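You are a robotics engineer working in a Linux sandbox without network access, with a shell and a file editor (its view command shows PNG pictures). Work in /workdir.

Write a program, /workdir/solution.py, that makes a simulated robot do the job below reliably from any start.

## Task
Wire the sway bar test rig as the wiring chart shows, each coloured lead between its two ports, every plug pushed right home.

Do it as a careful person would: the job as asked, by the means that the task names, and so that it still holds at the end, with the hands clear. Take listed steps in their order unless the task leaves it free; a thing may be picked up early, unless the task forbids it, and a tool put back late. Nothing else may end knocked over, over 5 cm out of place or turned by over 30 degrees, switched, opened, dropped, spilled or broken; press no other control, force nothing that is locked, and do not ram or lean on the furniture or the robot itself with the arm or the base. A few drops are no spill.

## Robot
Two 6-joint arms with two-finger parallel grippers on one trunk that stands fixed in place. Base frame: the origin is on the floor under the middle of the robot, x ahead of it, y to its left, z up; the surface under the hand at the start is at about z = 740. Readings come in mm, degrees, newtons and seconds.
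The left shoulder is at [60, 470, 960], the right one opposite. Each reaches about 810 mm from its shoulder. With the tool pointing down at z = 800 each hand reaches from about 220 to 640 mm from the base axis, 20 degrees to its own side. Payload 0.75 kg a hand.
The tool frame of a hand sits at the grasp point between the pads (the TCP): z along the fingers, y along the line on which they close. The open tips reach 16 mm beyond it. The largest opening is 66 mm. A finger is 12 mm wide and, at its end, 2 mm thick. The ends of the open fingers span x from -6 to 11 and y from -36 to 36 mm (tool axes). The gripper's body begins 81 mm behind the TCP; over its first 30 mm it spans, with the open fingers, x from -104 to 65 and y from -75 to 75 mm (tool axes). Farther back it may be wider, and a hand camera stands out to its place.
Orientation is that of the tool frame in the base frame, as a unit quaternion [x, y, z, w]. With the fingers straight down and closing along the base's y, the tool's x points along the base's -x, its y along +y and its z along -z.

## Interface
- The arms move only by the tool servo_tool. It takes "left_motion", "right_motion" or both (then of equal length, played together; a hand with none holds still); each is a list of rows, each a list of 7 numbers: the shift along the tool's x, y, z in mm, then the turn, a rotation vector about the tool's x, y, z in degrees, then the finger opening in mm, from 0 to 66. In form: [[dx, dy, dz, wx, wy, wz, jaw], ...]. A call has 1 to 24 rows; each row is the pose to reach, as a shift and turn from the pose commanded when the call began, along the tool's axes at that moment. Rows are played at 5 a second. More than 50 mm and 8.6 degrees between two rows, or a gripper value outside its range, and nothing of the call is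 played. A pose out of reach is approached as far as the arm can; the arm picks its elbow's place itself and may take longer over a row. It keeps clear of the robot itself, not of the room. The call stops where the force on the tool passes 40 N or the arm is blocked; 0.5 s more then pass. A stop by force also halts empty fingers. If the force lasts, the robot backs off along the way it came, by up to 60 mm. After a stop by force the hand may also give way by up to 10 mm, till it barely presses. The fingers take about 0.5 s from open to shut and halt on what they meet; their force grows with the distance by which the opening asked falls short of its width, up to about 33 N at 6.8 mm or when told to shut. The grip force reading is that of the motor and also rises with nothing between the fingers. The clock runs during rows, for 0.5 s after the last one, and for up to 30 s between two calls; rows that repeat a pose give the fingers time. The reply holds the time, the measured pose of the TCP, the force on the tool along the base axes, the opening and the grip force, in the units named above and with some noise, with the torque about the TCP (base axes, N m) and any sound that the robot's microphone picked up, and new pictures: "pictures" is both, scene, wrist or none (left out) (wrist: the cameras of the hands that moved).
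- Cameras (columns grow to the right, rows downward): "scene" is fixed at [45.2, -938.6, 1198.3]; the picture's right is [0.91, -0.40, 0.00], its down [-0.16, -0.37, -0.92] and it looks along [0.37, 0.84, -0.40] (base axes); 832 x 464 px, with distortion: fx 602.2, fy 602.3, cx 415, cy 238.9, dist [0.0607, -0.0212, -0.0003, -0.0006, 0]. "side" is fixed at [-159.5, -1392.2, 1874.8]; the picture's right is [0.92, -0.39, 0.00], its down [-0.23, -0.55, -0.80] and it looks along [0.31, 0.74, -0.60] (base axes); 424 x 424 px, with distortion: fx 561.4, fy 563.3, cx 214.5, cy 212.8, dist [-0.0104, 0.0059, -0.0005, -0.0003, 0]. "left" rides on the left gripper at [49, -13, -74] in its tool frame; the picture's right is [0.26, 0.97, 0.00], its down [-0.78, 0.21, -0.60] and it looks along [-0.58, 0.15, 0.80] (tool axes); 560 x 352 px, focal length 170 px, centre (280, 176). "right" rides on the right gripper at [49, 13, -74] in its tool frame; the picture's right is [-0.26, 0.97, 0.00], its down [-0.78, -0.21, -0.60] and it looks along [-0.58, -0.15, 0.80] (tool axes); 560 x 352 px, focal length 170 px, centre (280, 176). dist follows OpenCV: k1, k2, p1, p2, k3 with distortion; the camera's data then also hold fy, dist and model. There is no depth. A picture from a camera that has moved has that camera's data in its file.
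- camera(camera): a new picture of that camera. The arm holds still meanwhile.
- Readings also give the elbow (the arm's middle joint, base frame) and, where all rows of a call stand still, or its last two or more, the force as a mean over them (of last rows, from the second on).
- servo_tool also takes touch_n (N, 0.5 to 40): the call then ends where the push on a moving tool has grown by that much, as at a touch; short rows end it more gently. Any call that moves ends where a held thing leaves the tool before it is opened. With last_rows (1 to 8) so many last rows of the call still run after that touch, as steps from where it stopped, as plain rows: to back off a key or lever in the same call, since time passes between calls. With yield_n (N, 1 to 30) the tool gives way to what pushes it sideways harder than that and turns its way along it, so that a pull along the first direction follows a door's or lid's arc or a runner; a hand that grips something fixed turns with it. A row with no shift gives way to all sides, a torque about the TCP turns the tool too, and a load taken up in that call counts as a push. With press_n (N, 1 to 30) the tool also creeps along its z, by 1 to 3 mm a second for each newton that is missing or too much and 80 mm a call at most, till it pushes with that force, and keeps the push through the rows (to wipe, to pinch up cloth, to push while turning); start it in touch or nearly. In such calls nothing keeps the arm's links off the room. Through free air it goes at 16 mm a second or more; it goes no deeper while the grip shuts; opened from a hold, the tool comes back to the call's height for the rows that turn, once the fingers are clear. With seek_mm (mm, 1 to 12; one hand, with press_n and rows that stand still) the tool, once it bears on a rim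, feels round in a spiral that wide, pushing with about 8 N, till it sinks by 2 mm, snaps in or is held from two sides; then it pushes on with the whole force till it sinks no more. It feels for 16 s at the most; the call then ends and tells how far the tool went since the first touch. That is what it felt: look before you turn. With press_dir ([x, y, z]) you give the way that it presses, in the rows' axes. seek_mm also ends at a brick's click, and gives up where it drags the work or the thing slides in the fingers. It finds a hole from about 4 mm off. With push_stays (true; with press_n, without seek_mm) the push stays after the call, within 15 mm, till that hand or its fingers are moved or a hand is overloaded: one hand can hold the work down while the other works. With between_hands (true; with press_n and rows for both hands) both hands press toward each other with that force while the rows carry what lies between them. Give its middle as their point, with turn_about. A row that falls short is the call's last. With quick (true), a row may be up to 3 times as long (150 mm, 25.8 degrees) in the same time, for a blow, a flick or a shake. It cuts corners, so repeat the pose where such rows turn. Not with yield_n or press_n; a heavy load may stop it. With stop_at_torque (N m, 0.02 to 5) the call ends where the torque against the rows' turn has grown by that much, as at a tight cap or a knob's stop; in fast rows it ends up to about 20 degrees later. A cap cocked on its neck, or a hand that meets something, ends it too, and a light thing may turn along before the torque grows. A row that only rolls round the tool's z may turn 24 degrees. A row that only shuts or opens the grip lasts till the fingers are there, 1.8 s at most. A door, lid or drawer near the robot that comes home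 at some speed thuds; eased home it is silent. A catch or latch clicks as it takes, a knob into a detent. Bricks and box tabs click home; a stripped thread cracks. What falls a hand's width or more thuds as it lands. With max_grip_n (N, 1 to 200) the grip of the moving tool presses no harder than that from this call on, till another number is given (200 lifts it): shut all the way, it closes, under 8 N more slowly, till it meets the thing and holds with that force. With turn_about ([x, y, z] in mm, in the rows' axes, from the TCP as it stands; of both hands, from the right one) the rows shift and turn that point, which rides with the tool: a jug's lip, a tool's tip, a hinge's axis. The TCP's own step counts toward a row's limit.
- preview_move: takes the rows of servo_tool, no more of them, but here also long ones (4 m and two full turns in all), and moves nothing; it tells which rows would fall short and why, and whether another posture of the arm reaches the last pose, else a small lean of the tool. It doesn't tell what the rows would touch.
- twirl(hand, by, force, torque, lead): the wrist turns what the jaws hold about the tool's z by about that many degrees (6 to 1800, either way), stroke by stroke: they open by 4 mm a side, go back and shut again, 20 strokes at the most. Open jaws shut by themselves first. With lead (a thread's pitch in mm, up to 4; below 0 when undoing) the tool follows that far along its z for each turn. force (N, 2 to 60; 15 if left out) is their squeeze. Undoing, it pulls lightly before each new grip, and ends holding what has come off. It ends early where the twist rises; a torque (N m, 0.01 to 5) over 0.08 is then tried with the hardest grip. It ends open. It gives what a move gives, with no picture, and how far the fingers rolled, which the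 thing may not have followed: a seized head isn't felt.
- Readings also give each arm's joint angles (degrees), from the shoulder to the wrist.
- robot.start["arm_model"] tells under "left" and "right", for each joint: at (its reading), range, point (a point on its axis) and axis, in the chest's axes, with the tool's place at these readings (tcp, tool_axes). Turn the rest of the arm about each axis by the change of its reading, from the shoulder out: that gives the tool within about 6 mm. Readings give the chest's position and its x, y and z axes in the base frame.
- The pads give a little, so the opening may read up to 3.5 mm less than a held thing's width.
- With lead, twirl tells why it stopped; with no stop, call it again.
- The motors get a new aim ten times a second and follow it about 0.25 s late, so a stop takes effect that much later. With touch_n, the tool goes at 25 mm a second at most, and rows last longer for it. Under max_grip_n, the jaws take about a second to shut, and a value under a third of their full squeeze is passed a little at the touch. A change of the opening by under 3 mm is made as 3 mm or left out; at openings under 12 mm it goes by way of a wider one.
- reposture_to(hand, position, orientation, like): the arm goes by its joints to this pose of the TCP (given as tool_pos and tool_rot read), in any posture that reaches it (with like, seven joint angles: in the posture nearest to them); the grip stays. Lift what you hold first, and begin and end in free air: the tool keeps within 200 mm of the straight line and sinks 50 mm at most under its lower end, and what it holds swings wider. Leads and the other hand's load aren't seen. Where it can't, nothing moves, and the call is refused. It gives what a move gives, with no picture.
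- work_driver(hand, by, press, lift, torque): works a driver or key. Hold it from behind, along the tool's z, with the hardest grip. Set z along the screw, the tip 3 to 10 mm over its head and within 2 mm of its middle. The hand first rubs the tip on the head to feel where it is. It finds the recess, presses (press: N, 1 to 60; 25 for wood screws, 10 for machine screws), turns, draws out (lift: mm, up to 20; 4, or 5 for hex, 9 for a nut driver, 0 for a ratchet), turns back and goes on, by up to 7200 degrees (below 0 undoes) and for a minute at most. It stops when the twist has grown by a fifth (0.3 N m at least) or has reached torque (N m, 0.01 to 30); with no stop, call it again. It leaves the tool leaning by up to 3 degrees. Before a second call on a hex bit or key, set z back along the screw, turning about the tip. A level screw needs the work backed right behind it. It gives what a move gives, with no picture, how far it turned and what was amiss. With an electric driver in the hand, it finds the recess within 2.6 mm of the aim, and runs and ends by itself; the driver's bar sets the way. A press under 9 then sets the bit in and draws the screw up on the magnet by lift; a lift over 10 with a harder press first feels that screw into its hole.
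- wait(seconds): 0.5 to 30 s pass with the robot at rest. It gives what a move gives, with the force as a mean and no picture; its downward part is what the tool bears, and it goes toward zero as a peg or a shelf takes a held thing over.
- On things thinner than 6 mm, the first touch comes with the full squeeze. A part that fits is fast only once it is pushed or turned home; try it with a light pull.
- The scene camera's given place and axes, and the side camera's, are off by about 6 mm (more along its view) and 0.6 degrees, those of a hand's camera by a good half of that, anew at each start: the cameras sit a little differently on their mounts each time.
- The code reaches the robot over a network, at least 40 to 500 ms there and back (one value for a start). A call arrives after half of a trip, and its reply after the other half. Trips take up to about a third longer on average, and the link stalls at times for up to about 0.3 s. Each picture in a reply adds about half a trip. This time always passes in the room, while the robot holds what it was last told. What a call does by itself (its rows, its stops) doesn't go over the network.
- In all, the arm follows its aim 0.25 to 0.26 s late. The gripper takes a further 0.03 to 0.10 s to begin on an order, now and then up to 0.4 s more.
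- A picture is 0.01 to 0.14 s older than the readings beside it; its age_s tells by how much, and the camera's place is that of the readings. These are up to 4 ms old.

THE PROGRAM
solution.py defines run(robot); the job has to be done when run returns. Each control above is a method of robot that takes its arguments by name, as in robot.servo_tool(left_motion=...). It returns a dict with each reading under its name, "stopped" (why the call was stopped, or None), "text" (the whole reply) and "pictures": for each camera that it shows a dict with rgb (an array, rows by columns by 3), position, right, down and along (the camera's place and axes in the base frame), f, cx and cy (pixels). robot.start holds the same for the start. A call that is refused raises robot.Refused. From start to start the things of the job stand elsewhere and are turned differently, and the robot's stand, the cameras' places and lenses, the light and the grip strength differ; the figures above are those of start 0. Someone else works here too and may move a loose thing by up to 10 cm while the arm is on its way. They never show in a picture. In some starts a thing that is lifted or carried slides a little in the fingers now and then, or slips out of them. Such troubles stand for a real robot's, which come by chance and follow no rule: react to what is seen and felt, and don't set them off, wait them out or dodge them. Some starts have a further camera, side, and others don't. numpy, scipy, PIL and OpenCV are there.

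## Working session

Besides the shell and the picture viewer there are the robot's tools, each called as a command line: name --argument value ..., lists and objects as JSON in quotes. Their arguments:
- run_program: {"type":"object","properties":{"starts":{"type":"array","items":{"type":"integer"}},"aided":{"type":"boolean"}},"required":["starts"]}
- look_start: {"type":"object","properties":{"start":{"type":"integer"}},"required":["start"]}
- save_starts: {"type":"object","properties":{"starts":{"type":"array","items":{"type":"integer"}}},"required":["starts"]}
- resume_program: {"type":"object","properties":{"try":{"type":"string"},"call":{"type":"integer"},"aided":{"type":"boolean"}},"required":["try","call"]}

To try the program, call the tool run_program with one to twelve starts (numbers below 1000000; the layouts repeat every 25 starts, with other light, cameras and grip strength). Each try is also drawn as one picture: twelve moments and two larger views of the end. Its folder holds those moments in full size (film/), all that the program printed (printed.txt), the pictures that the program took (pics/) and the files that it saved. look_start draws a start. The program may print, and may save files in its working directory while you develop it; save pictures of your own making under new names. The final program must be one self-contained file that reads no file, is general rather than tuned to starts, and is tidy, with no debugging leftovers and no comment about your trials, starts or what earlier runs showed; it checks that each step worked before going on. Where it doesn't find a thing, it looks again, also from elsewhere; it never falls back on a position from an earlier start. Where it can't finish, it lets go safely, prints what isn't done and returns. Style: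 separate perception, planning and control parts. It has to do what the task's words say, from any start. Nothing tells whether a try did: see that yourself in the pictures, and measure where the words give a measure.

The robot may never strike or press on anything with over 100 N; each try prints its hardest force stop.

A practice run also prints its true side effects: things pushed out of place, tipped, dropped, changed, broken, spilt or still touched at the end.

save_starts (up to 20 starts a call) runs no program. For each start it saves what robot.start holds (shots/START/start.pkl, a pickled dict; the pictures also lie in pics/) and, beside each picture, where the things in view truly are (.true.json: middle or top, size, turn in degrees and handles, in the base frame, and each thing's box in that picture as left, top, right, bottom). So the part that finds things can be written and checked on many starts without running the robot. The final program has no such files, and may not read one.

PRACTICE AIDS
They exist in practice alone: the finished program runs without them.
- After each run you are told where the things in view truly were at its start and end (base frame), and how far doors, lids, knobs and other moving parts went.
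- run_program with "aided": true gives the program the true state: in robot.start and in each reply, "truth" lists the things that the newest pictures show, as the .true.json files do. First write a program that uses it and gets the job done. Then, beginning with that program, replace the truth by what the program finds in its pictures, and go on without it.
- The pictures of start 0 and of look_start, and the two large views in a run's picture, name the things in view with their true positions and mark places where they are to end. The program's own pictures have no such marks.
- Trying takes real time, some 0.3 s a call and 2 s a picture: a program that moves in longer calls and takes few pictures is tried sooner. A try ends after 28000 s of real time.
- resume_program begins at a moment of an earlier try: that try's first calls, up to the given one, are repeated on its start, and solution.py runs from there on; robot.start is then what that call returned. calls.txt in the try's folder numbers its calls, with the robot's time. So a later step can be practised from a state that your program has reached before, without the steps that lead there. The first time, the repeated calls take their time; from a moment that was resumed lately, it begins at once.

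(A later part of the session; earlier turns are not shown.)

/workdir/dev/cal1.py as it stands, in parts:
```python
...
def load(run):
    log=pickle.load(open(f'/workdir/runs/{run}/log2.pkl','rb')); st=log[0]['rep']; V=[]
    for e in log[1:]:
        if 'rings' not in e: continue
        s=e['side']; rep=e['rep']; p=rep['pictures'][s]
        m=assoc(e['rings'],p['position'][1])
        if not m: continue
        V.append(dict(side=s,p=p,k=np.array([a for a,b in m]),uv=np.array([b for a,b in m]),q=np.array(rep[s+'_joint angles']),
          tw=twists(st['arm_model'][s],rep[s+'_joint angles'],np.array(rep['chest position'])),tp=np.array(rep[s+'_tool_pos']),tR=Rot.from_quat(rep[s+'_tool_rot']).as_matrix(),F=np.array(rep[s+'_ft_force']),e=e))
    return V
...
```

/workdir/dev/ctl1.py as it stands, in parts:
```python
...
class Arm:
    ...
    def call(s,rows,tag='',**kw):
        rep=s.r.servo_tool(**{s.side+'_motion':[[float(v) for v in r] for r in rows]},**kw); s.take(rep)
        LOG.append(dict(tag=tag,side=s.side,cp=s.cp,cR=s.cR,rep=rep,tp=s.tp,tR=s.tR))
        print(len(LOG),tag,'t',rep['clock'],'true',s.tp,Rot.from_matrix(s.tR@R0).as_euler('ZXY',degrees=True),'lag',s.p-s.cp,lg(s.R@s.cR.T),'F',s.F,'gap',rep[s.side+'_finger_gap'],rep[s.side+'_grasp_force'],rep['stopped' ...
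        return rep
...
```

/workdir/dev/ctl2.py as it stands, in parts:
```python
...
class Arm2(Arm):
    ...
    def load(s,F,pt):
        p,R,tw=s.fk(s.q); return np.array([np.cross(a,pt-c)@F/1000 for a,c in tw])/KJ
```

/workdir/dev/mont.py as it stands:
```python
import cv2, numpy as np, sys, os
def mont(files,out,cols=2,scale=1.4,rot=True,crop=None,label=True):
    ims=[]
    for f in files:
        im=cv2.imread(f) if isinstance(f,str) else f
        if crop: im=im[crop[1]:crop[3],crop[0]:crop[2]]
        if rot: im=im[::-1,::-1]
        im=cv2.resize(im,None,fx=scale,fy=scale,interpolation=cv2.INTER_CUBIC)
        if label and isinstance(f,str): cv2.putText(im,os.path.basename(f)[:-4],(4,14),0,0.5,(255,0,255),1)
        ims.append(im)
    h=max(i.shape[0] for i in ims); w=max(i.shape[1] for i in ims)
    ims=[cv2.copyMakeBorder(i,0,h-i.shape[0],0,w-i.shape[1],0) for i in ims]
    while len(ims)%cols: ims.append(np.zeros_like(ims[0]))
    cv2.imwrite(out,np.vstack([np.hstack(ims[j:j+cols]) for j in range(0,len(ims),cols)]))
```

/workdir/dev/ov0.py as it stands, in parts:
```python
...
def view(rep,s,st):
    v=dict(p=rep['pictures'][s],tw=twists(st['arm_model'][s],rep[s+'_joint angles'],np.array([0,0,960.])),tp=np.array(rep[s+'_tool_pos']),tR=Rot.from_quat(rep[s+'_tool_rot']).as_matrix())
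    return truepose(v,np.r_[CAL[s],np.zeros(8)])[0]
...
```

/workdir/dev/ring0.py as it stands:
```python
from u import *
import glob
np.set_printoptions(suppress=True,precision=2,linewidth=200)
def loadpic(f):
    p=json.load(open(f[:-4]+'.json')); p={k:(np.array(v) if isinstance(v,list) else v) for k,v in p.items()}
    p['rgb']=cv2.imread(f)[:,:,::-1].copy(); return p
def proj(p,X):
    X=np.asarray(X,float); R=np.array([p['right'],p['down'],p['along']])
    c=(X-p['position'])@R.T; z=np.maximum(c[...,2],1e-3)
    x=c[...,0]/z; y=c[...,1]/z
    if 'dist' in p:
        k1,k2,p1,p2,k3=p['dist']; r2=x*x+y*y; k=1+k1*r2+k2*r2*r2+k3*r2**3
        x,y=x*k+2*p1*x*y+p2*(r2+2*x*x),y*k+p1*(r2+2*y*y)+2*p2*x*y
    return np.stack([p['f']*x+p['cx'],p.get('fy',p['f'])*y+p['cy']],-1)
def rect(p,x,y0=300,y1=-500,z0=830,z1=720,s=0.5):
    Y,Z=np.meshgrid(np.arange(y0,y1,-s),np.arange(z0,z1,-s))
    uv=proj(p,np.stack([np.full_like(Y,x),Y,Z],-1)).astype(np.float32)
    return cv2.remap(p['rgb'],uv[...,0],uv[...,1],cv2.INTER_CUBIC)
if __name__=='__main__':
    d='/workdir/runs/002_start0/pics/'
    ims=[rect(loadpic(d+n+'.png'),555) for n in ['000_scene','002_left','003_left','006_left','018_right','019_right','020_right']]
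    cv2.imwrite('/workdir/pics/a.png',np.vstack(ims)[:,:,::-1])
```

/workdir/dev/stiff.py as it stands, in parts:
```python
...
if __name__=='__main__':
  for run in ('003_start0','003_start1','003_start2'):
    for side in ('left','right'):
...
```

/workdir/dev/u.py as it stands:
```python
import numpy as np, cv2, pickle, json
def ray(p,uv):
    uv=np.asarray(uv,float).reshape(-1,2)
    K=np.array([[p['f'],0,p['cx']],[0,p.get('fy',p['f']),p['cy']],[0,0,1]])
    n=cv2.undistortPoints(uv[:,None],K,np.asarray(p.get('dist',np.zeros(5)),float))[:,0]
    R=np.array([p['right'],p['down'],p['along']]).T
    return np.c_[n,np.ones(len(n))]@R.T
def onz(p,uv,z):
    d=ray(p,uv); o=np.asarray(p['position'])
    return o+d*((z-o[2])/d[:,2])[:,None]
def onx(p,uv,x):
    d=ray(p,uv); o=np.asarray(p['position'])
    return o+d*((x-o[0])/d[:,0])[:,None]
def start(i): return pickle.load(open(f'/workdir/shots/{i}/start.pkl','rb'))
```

View /workdir/pics/a.png

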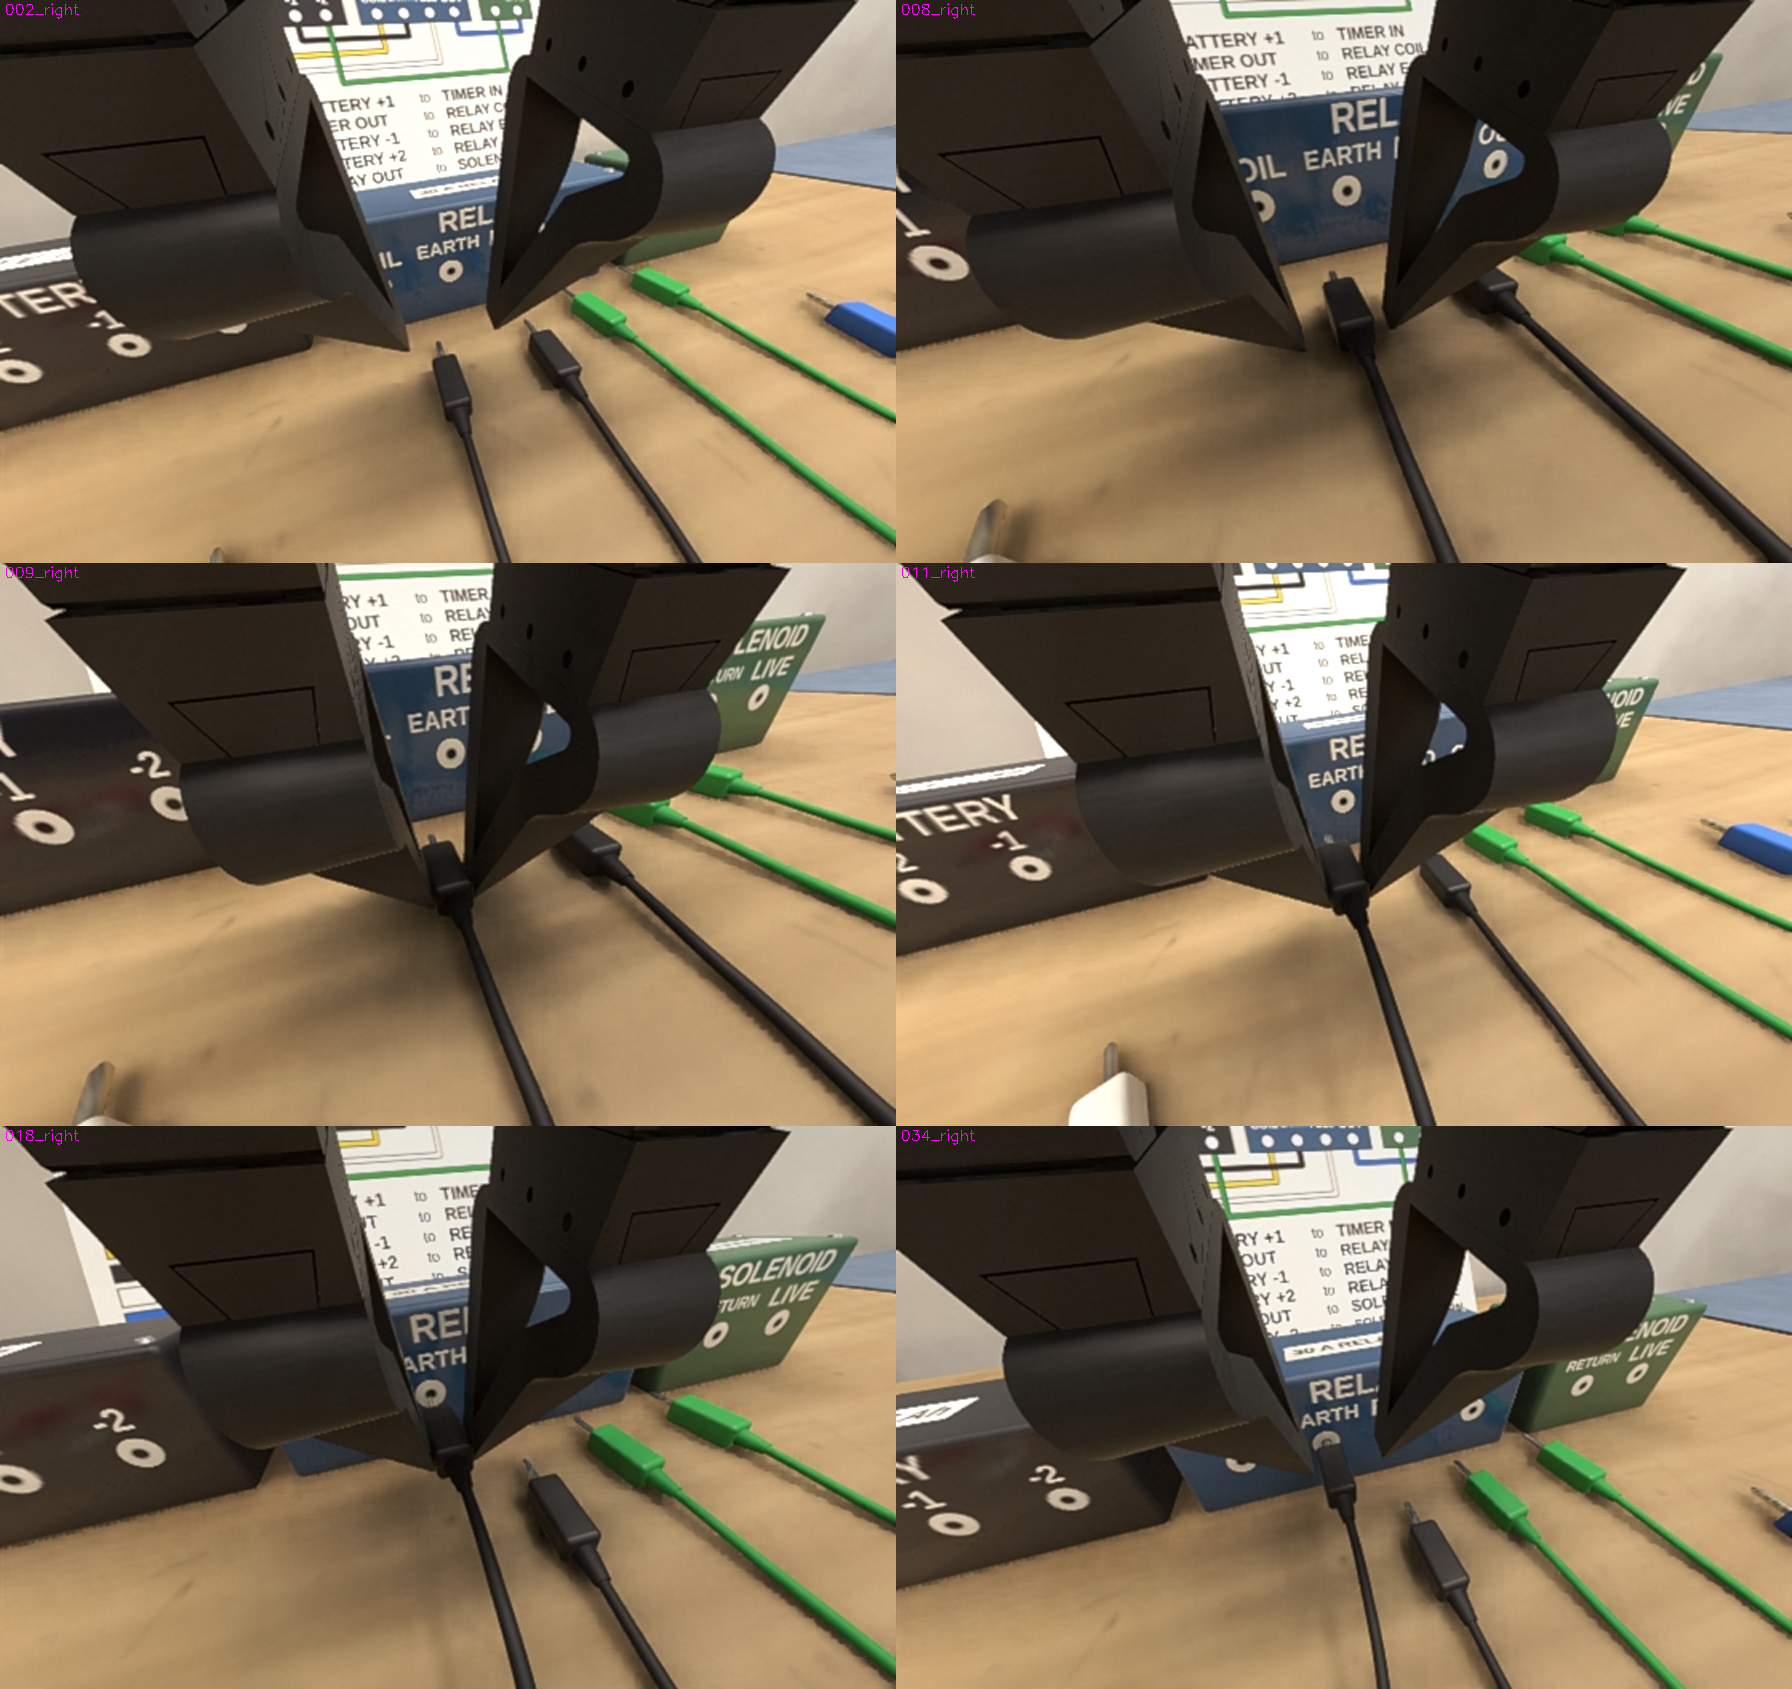

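View /workdir/pics/b.png

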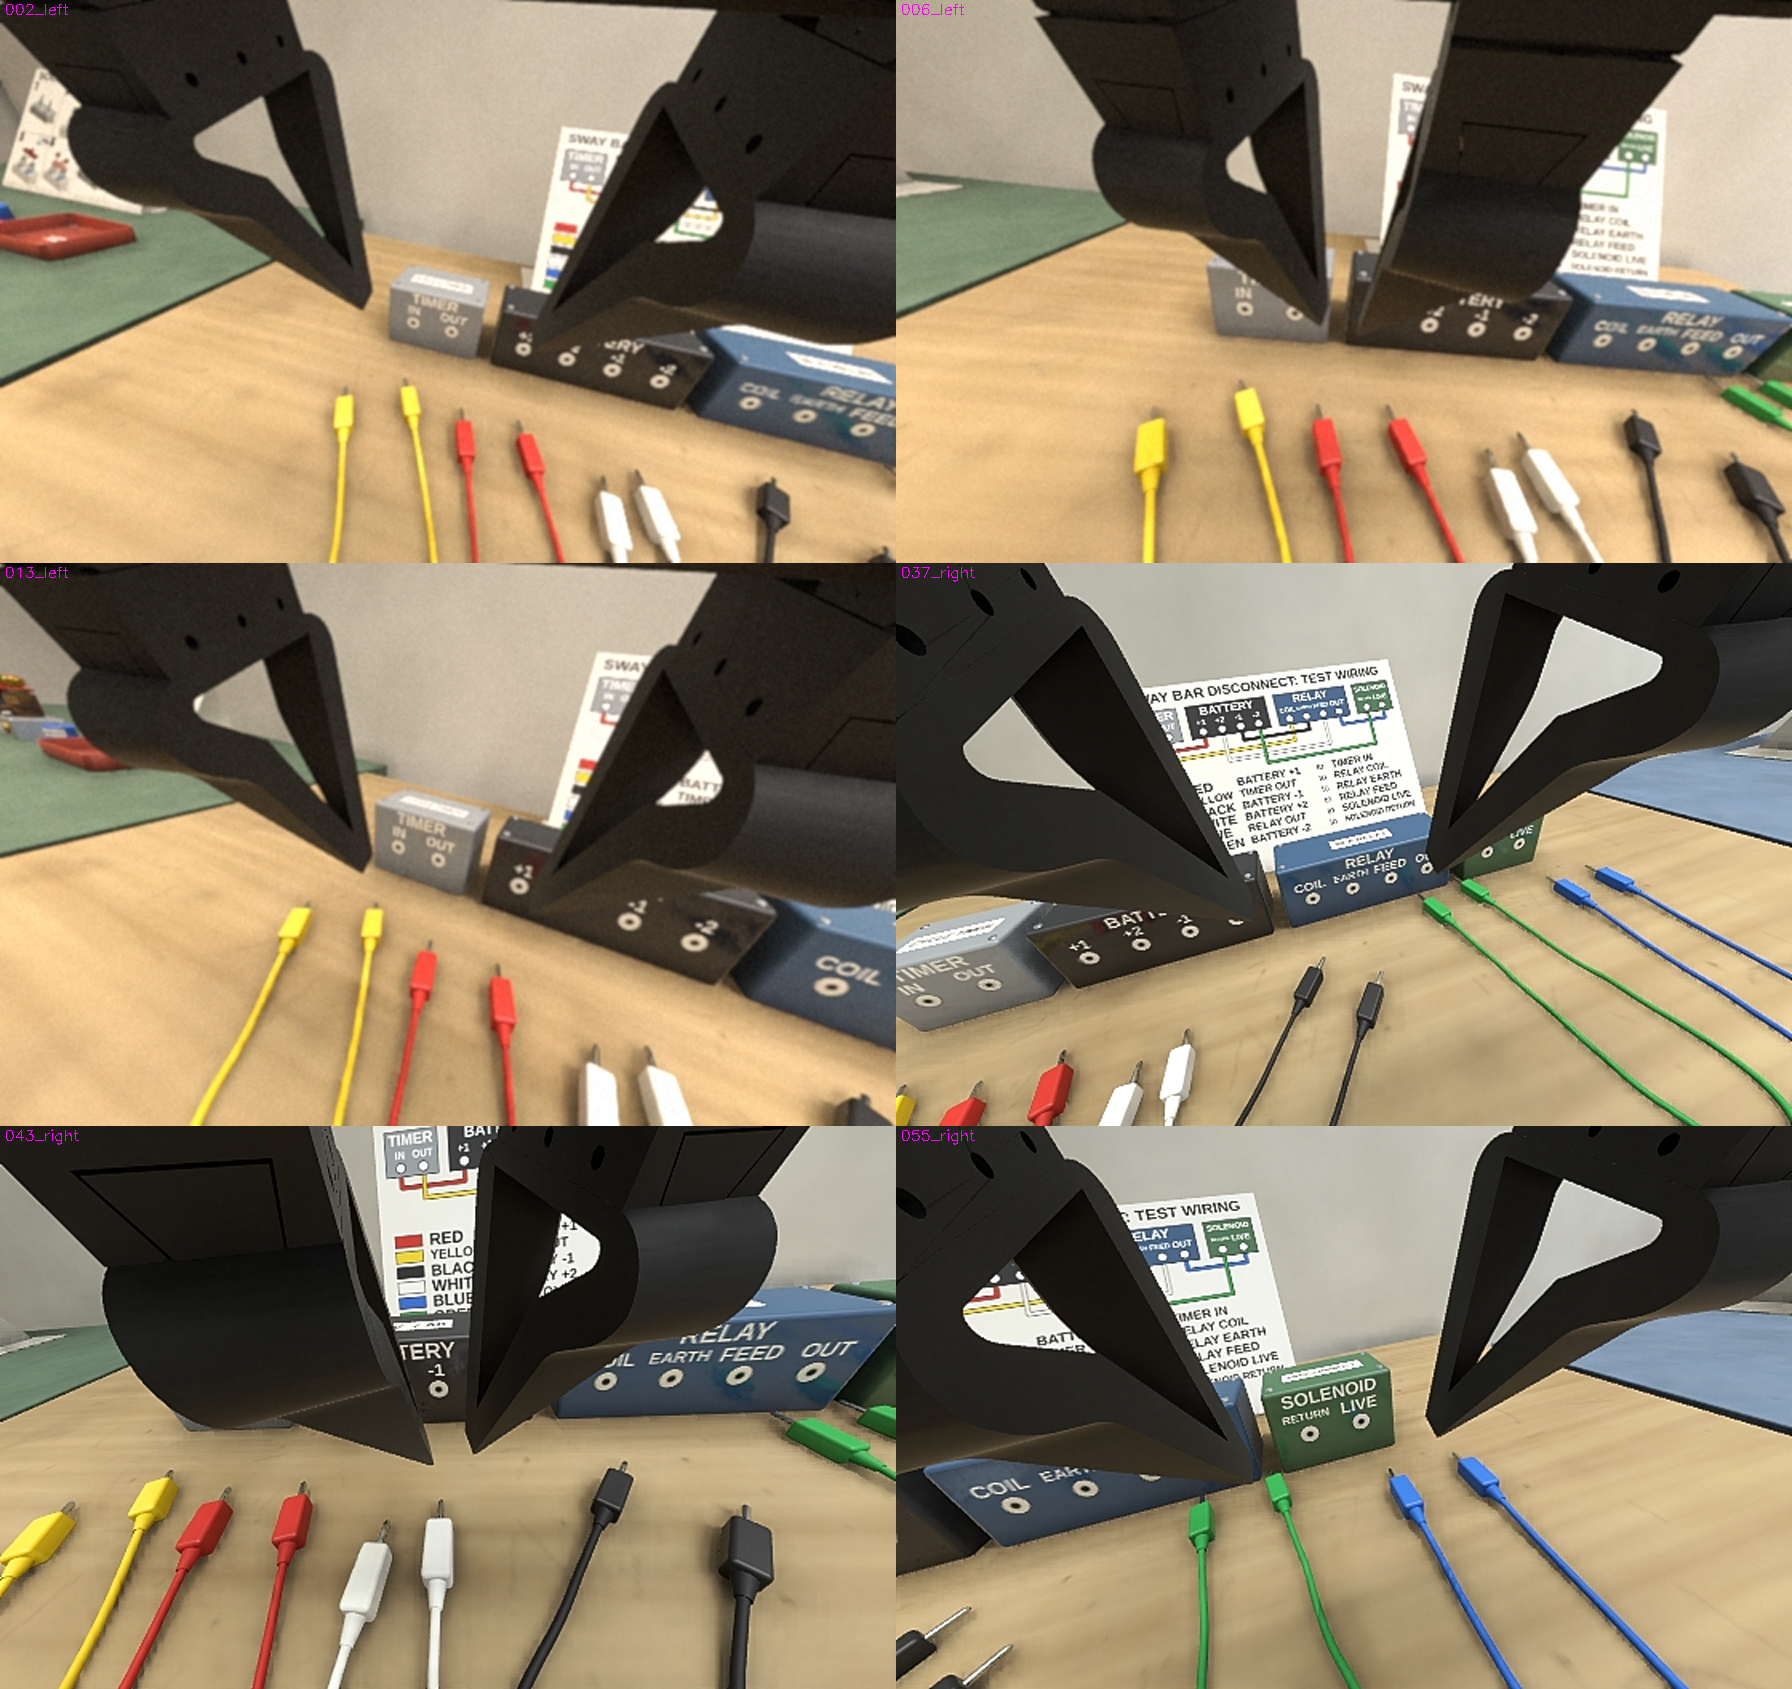

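```bash
cd /workdir/dev; cat > fing0.py <<'E'
from ring0 import *
from mont import mont
def sil(run,side,wide):
    log=pickle.load(open(f'/workdir/runs/{run}/log2.pkl','rb'))
    es=[e['rep'] for e in log[1:] if e['side']==side and e['rep'].get('pictures') and (e['rep'][side+'_finger_gap']>40)==wide]
    ims=np.array([e['pictures'][side]['rgb'] for e in es]).astype(np.float32)
    return ims,np.mean([e[side+'_finger_gap'] for e in es])
if __name__=='__main__':
    out=[]
    for w in (True,False):
        ims,g=sil('003_start2','right',w); print(len(ims),g)
        m=ims.mean(0); m=np.clip((m/255)**0.6*300,0,255).astype(np.uint8)[:,:,::-1]
        m=cv2.resize(m[100:],None,fx=3,fy=3,interpolation=cv2.INTER_CUBIC)
        for x in range(0,560,20):
            cv2.line(m,(x*3+1,0),(x*3+1,8),(0,0,255),1); cv2.putText(m,str(x),(x*3-8,20),0,.4,(0,0,255),1)
            for y in range(100,352,20): cv2.circle(m,(x*3+1,(y-100)*3+1),1,(0,255,0),-1)
        for y in range(100,352,20): cv2.putText(m,str(y),(0,(y-100)*3+5),0,.4,(0,0,255),1)
        out.append(m)
    cv2.imwrite('/workdir/pics/a.png',np.vstack(out))
    st=start(2); print(st['arm_model']['right'])
E
python fing0.py
```

```text
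13 65.98461538461538
12 13.858333333333334
{'at': [32.33, 0.38, 0.0, 90.31, -0.03, 90.2, 32.13], 'range': [[-175.0, 175.0], [-104.0, 70.0], [0.0, 0.0], [2.0, 178.0], [-175.0, 175.0], [-105.0, 126.0], [-175.0, 175.0]], 'point': [[60.0, -470.0, -48.0], [60.0, -470.0, 0.0], [60.0, -470.0, 0.0], [112.0, -437.1, 299.6], [281.0, -330.1, 297.2], [365.5, -276.7, 296.0], [364.1, -277.6, 191.3]], 'axis': [[0.0, 0.0, 1.0], [-0.5348, 0.845, 0.0], [0.0, 0.0, 0.0], [-0.5348, 0.845, 0.0], [0.8449, 0.5348, -0.012], [-0.5348, 0.845, -0.0005], [-0.0129, -0.0087, -0.9999]], 'slides': [False, False, False, False, False, False, False], 'tcp': [363.0, -278.4, 96.3], 'tool_axes': [[-0.9999, -0.0027, 0.0121], [-0.0028, 1.0, -0.0087], [-0.0121, -0.0087, -0.9999]]}
```

View /workdir/pics/a.png

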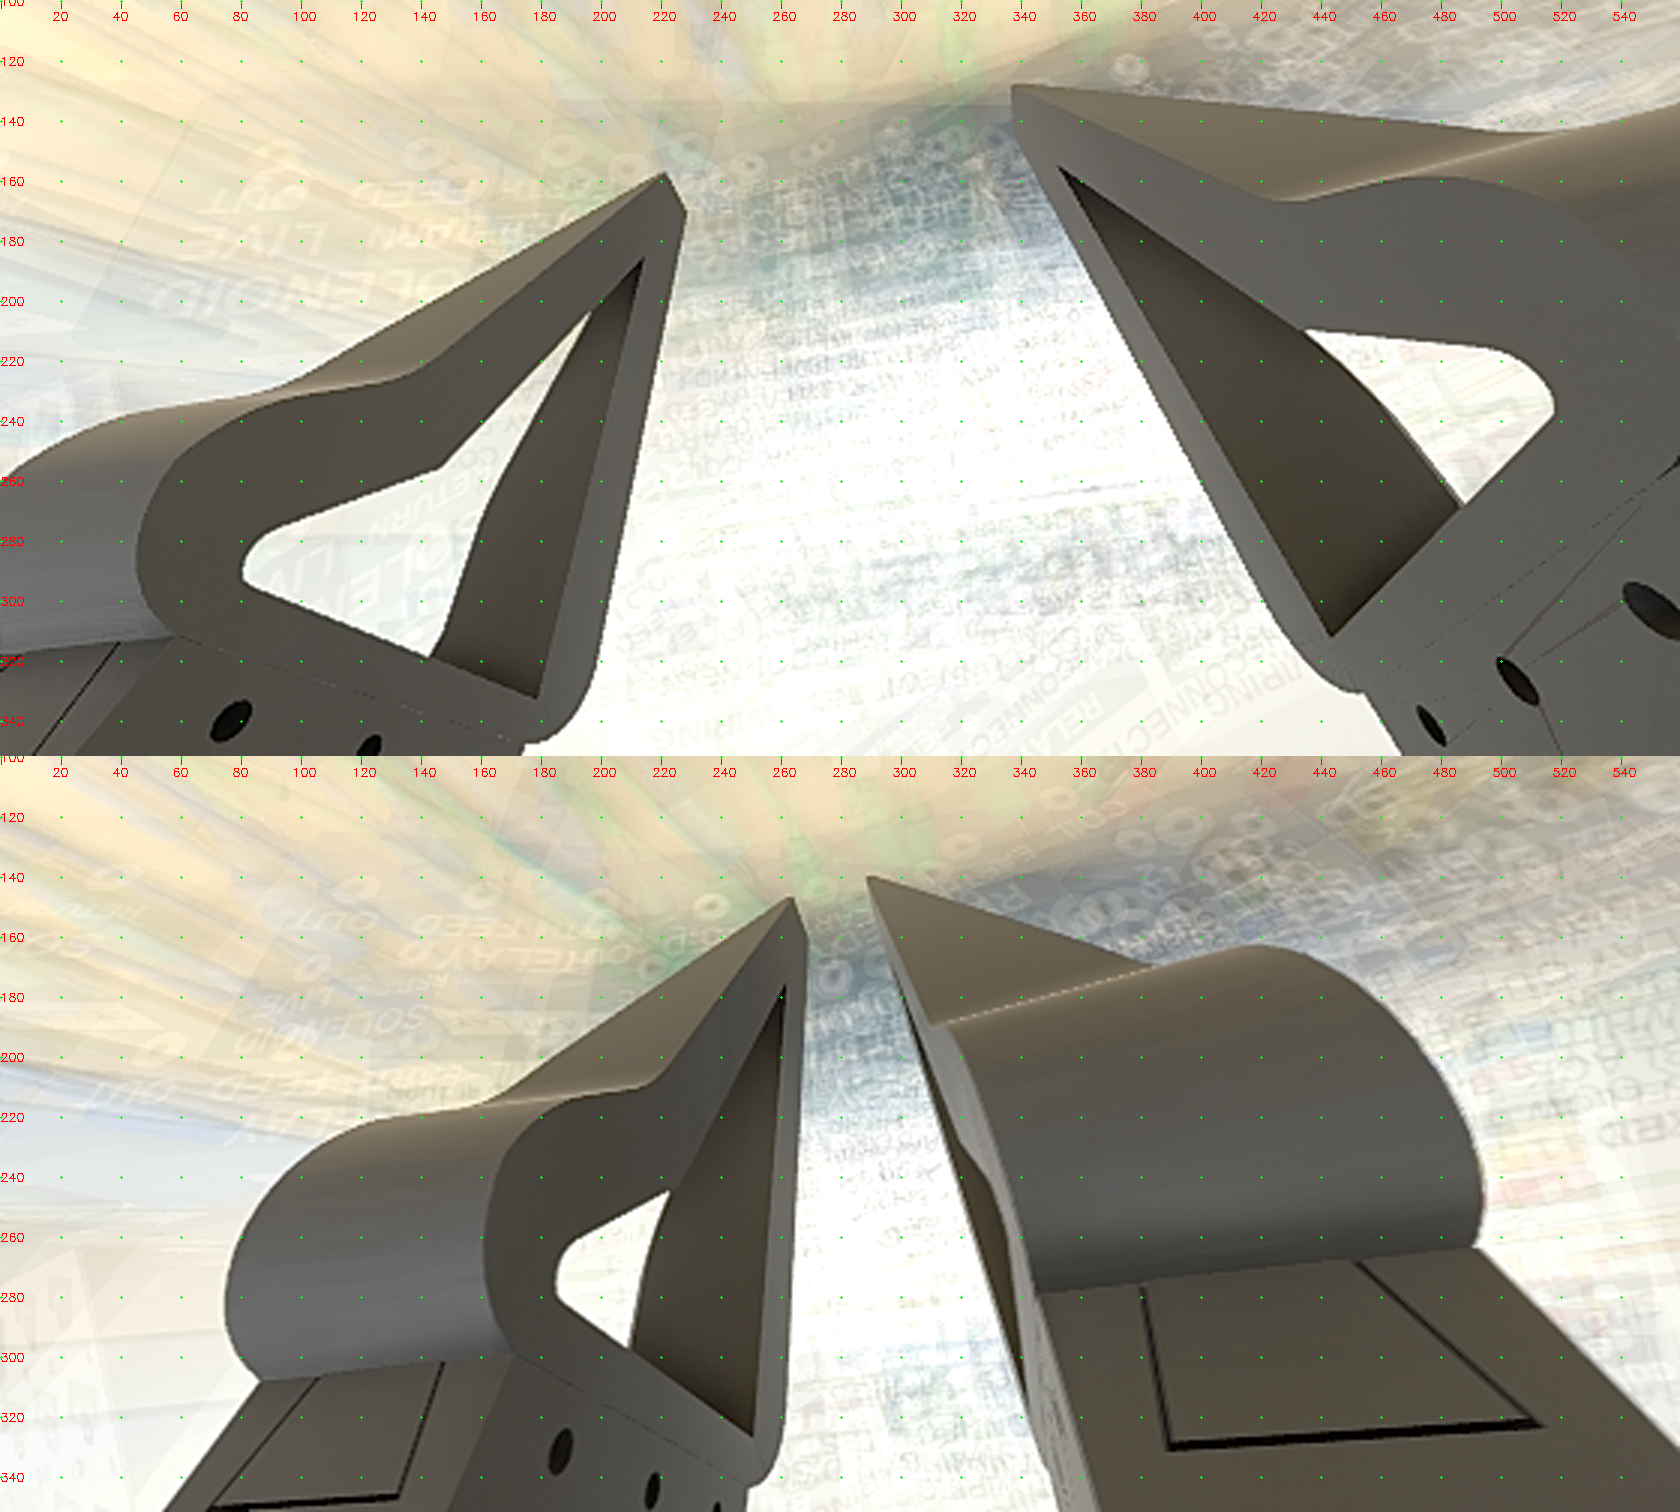

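```bash
cd /workdir/dev; cat > fing1.py <<'E'
from ring0 import *
from scipy.spatial.transform import Rotation as Rot
st=start(2)
for s in ('left','right'):
    p=st['pictures'][s]; R=Rot.from_quat(st[s+'_tool_rot']).as_matrix()
    print(R.T@(p['position']-np.array(st[s+'_tool_pos'])), [(R.T@np.array(p[k])).round(4).tolist() for k in ('right','down','along')], p['f'],p['cx'],p['cy'],p.keys())
cam=dict(position=R.T@(p['position']-np.array(st[s+'_tool_pos'])),f=p['f'],cx=p['cx'],cy=p['cy'],**{k:R.T@np.array(p[k]) for k in ('right','down','along')})
def tri(a,b,sg):
    d1=ray(cam,a)[0]; d2=ray(cam,b)[0]; o1=cam['position']-[0,sg*33,0]; o2=cam['position']-[0,sg*6.93,0]
    t,res=np.linalg.lstsq(np.c_[d1,-d2],o2-o1,rcond=None)[:2]
    return (o1+t[0]*d1+o2+t[1]*d2)/2,np.sqrt(res)
for n,a,b in [('A',(221,157),(263,147)),('B',(228,170),(268,160)),('apex',(213.5,186),(261,176)),('hole br',(179,332),(250,326)),('hole l',(80,290),(185,278)),('knee',(133,224),(217,209)),('heel',(96,227),(160,216)),('base',(58,311),(170,299)),('notch',(174,347),(248,343)),('bulge',(45,288),(161,270))]:
    print(n,*tri(a,b,-1))
print('near')
for n,a,b in [('A',(337,128),(289,140)),('knee',(425,166),(310,189)),('heel',(512,143),(385,170))]:
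    print(n,*tri(a,b,1))
def ony(uv,y):
    d=ray(cam,uv)[0]; o=cam['position']; return o+d*(y-o[1])/d[1]
for uv in [(221,157),(228,170),(198,322),(190,340),(174,347),(133,224),(90,233),(55,258),(45,288),(58,311),(28,351)]: print(uv,ony(uv,-33))
for uv in [(337,128),(338,141),(430,310),(452,330),(425,166),(480,158),(530,178)]: print(uv,ony(uv,33))
E
python fing1.py; for i in 0 1 3 4; do python -c "
import pickle;p=pickle.load(open('/workdir/shots/$i/start.pkl','rb'))['pictures'];print([(k,p[k]['f'],p[k]['cx'],p[k]['cy'],p[k]['rgb'].shape) for k in p])"; done
```

```text
[ 47.88 -13.11 -73.44] [[0.2539, 0.9672, -0.0013], [-0.7784, 0.2036, -0.5938], [-0.574, 0.1518, 0.8047]] 169.7 280.0 176.0 dict_keys(['position', 'right', 'down', 'along', 'f', 'cx', 'cy', 'age_s', 'rgb'])
[ 47.84  12.8  -73.83] [[-0.2572, 0.9663, 0.0018], [-0.7772, -0.2058, -0.5946], [-0.5743, -0.1543, 0.804]] 169.7 280.0 176.0 dict_keys(['position', 'right', 'down', 'along', 'f', 'cx', 'cy', 'age_s', 'rgb'])
A [ 7.87 -1.07 13.4 ] [0.14]
B [-1.18 -0.82 13.  ] [0.47]
apex [ 1.81 -2.45 -5.88] [0.15]
hole br [-18.62  -7.98 -58.73] [0.2]
hole l [ 18.42  -7.17 -59.07] [0.28]
knee [ 20.31  -4.55 -43.53] [0.34]
heel [ 16.21 -29.28 -37.  ] [0.56]
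base [ 18.54  -8.33 -62.6 ] [0.02]
notch [-19.22  -8.28 -62.45] [0.06]
bulge [ 23.94  -7.6  -60.29] [0.3]
near
A [ 8.23  0.29 13.42] [0.13]
knee [ 19.22   5.9  -41.78] [0.12]
heel [ 19.14  24.28 -39.97] [0.37]
(221, 157) [  8.84 -33.    11.43]
(228, 170) [ -0.53 -33.    11.37]
(198, 322) [-16.34 -33.   -57.1 ]
(190, 340) [-15.07 -33.   -61.75]
(174, 347) [ -8.95 -33.   -64.17]
(133, 224) [ 22.91 -33.   -46.16]
(90, 233) [ 28.63 -33.   -52.7 ]
(55, 258) [ 29.67 -33.   -58.49]
(45, 288) [ 27.27 -33.   -62.33]
(58, 311) [ 23.06 -33.   -64.32]
(28, 351) [ 22.57 -33.   -69.05]
(337, 128) [ 8.86 33.   12.19]
(338, 141) [ 1.41 33.   11.95]
(430, 310) [ -5.37  33.   -61.2 ]
(452, 330) [ -0.9   33.   -65.41]
(425, 166) [ 25.72  33.   -48.99]
(480, 158) [ 31.88  33.   -56.39]
(530, 178) [ 32.49  33.   -61.08]
[('scene', 602.2, 415.0, 238.9, (464, 832, 3)), ('right', 169.7, 280.0, 176.0, (352, 560, 3)), ('left', 169.7, 280.0, 176.0, (352, 560, 3)), ('side', 561.4, 214.5, 212.8, (424, 424, 3))]
[('scene', 583.6, 415.0, 238.9, (464, 832, 3)), ('right', 169.7, 280.0, 176.0, (352, 560, 3)), ('left', 169.7, 280.0, 176.0, (352, 560, 3)), ('side', 561.4, 214.5, 212.8, (424, 424, 3))]
[('scene', 628.0, 415.0, 238.9, (464, 832, 3)), ('right', 169.7, 280.0, 176.0, (352, 560, 3)), ('left', 169.7, 280.0, 176.0, (352, 560, 3)), ('side', 368.3, 214.5, 212.8, (424, 424, 3))]
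[('scene', 543.4, 415.0, 238.9, (464, 832, 3)), ('right', 169.7, 280.0, 176.0, (352, 560, 3)), ('left', 169.7, 280.0, 176.0, (352, 560, 3)), ('side', 437.2, 214.5, 212.8, (424, 424, 3))]
```

```bash
cd /workdir/dev; python -c "
from mont import mont
from u import *
mont([start(i)['pictures']['scene']['rgb'][:,:,::-1] for i in range(12)],'/workdir/pics/a.png',cols=3,scale=.7,rot=False)
from scipy.spatial.transform import Rotation as Rot
log=pickle.load(open('/workdir/runs/003_start2/log2.pkl','rb'))
np.set_printoptions(suppress=True,precision=0,linewidth=200)
for e in log[1:27]:
    s=e['side'];r=e['rep']
    print(s,np.array(r[s+'_tool_pos']),Rot.from_matrix(Rot.from_quat(r[s+'_tool_rot']).as_matrix()@np.diag([-1.,1,-1])).as_euler('ZXY',degrees=True),np.array(r[s+'_joint angles']),len(e.get('rings',[])))
print(log[3]['rep']['text']); p=log[3]['rep']['pictures']['left']; print({k:v for k,v in p.items() if k!='rgb'})
"; df -h /workdir | tail -1; cat ../runs/007_start1/calls.txt | head -12
```

```text
right [ 330. -398.  981.] [ -0.   0. -20.] [ 19. -25.   0. 132.  -8.  54.  23.] 0
left [380. 148. 916.] [ -0.   0. -24.] [ 54.  15.   0. 103. -26.  51.  68.] 10
left [464. 122. 824.] [-12. -29. -23.] [ 35.  30.   0. 102.  47.  21. -12.] 9
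left [429. 185. 850.] [-24.  -0. -27.] [ 41.  19.   0. 112. -17.  25.  31.] 3
left [422. 130. 875.] [-13.  -0. -23.] [ 48.  23.   0.  98. -20.  41.  49.] 9
left [428.  48. 830.] [  5.  -8. -21.] [ 54.  39.   0.  80. -20.  45.  72.] 7
left [468. 117. 879.] [  4.   0. -24.] [ 48.  32.   0.  81. -23.  54.  63.] 6
left [410.  75. 877.] [ -4.   1. -19.] [ 54.  32.   0.  81. -17.  56.  58.] 6
left [455. 142. 859.] [-23. -28. -24.] [ 32.  25.   0. 104.  47.  30. -23.] 9
left [404. 113. 864.] [  9.  -0. -25.] [ 55.  28.   0.  92. -29.  51.  81.] 6
left [457.  73. 854.] [ -5.  -0. -27.] [ 52.  37.   0.  80. -26.  48.  62.] 9
left [456.  49. 855.] [-17. -23. -26.] [44. 33.  0. 89. 16. 24. 20.] 9
left [405.  59. 881.] [  9.  -0. -28.] [ 59.  34.   0.  79. -31.  60.  83.] 8
left [418. 114. 804.] [  1.   0. -26.] [ 53.  34.   0.  95. -34.  40.  78.] 3
left [420. 186. 823.] [  7. -19. -29.] [ 43.  21.   0. 120. -59.  14. 110.] 6
left [434.  51. 885.] [ -8.  -0. -25.] [ 54.  35.   0.  76. -22.  53.  58.] 10
left [447.  26. 886.] [  8.  -0. -28.] [ 57.  44.   0.  60. -28.  66.  75.] 9
left [417. 151. 866.] [  8.  -6. -18.] [ 46.  23.   0.  99. -16.  44.  66.] 6
left [410. 183. 836.] [-13.   0. -26.] [ 45.  20.   0. 113. -30.  28.  57.] 6
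left [426.  56. 814.] [-14.  -0. -23.] [ 54.  39.   0.  83. -22.  42.  53.] 3
left [443.  41. 832.] [  1. -21. -22.] [ 50.  36.   0.  87. -10.  27.  63.] 7
left [445. 192. 870.] [-11.  -0. -24.] [ 40.  19.   0. 105. -19.  36.  43.] 7
left [468.  60. 832.] [-15.  -0. -19.] [ 49.  43.   0.  71. -13.  51.  41.] 8
left [454.  72. 856.] [-10.  -3. -22.] [ 49.  35.   0.  80. -16.  46.  49.] 8
left [432. 152. 850.] [  8.   0. -26.] [ 49.  27.   0.  97. -31.  46.  78.] 4
left [428.  92. 842.] [-21.  -0. -21.] [ 49.  32.   0.  90. -14.  42.  38.] 4
clock: 5.4
left_tool_pos: [463.5, 121.9, 823.8]
left_tool_rot: [0.053, 0.95, -0.262, 0.163]
left_ft_force: [-3.1, 1.8, 1.4]
left_mean force: [-3.06, 2.0, 0.81]
left_torque: [0.06, -0.04, -0.03]
left_finger_gap: 14.0
left_grasp_force: 0.1
left_joint angles: [35.2, 30.5, 0.0, 101.9, 46.8, 20.8, -11.6]
left_elbow: [225.8, 352.0, 1188.1]
right_tool_pos: [329.6, -398.2, 979.8]
right_tool_rot: [0.001, 0.985, 0.002, 0.171]
right_ft_force: [2.4, 1.4, 1.0]
right_mean force: [3.03, 1.25, 1.08]
right_torque: [0.03, 0.11, -0.03]
right_finger_gap: 66.0
right_grasp_force: 0.1
right_joint angles: [19.3, -24.8, 0.0, 132.2, -7.6, 54.1, 22.9]
right_elbow: [-8.0, -494.2, 1257.0]
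left joints allow a turn about the tool's z of: [160.0, -190.0]
chest position: [-0.0, 0.1, 960.0]
chest axes: [[1.0, 0.0, 0.0], [0.0, 1.0, 0.0], [0.0, 0.0, 1.0]]
{'position': array([395., 150., 873.]), 'right': array([-0.,  1., -1.]), 'down': array([1., 0., 1.]), 'along': array([ 1., -0., -1.]), 'f': 169.7, 'cx': 280.0, 'cy': 176.0, 'age_s': 0.026}
/dev/vda        252G  1.9G   80G   3% /
1 2.3 s servo_tool
2 4.8 s servo_tool
3 6.1 s servo_tool
4 7.1 s servo_tool
5 8.1 s servo_tool
6 9.2 s servo_tool
7 9.5 s camera
8 11.5 s servo_tool
9 13.1 s servo_tool
10 14.3 s servo_tool
11 15.3 s servo_tool
12 16.4 s servo_tool
```

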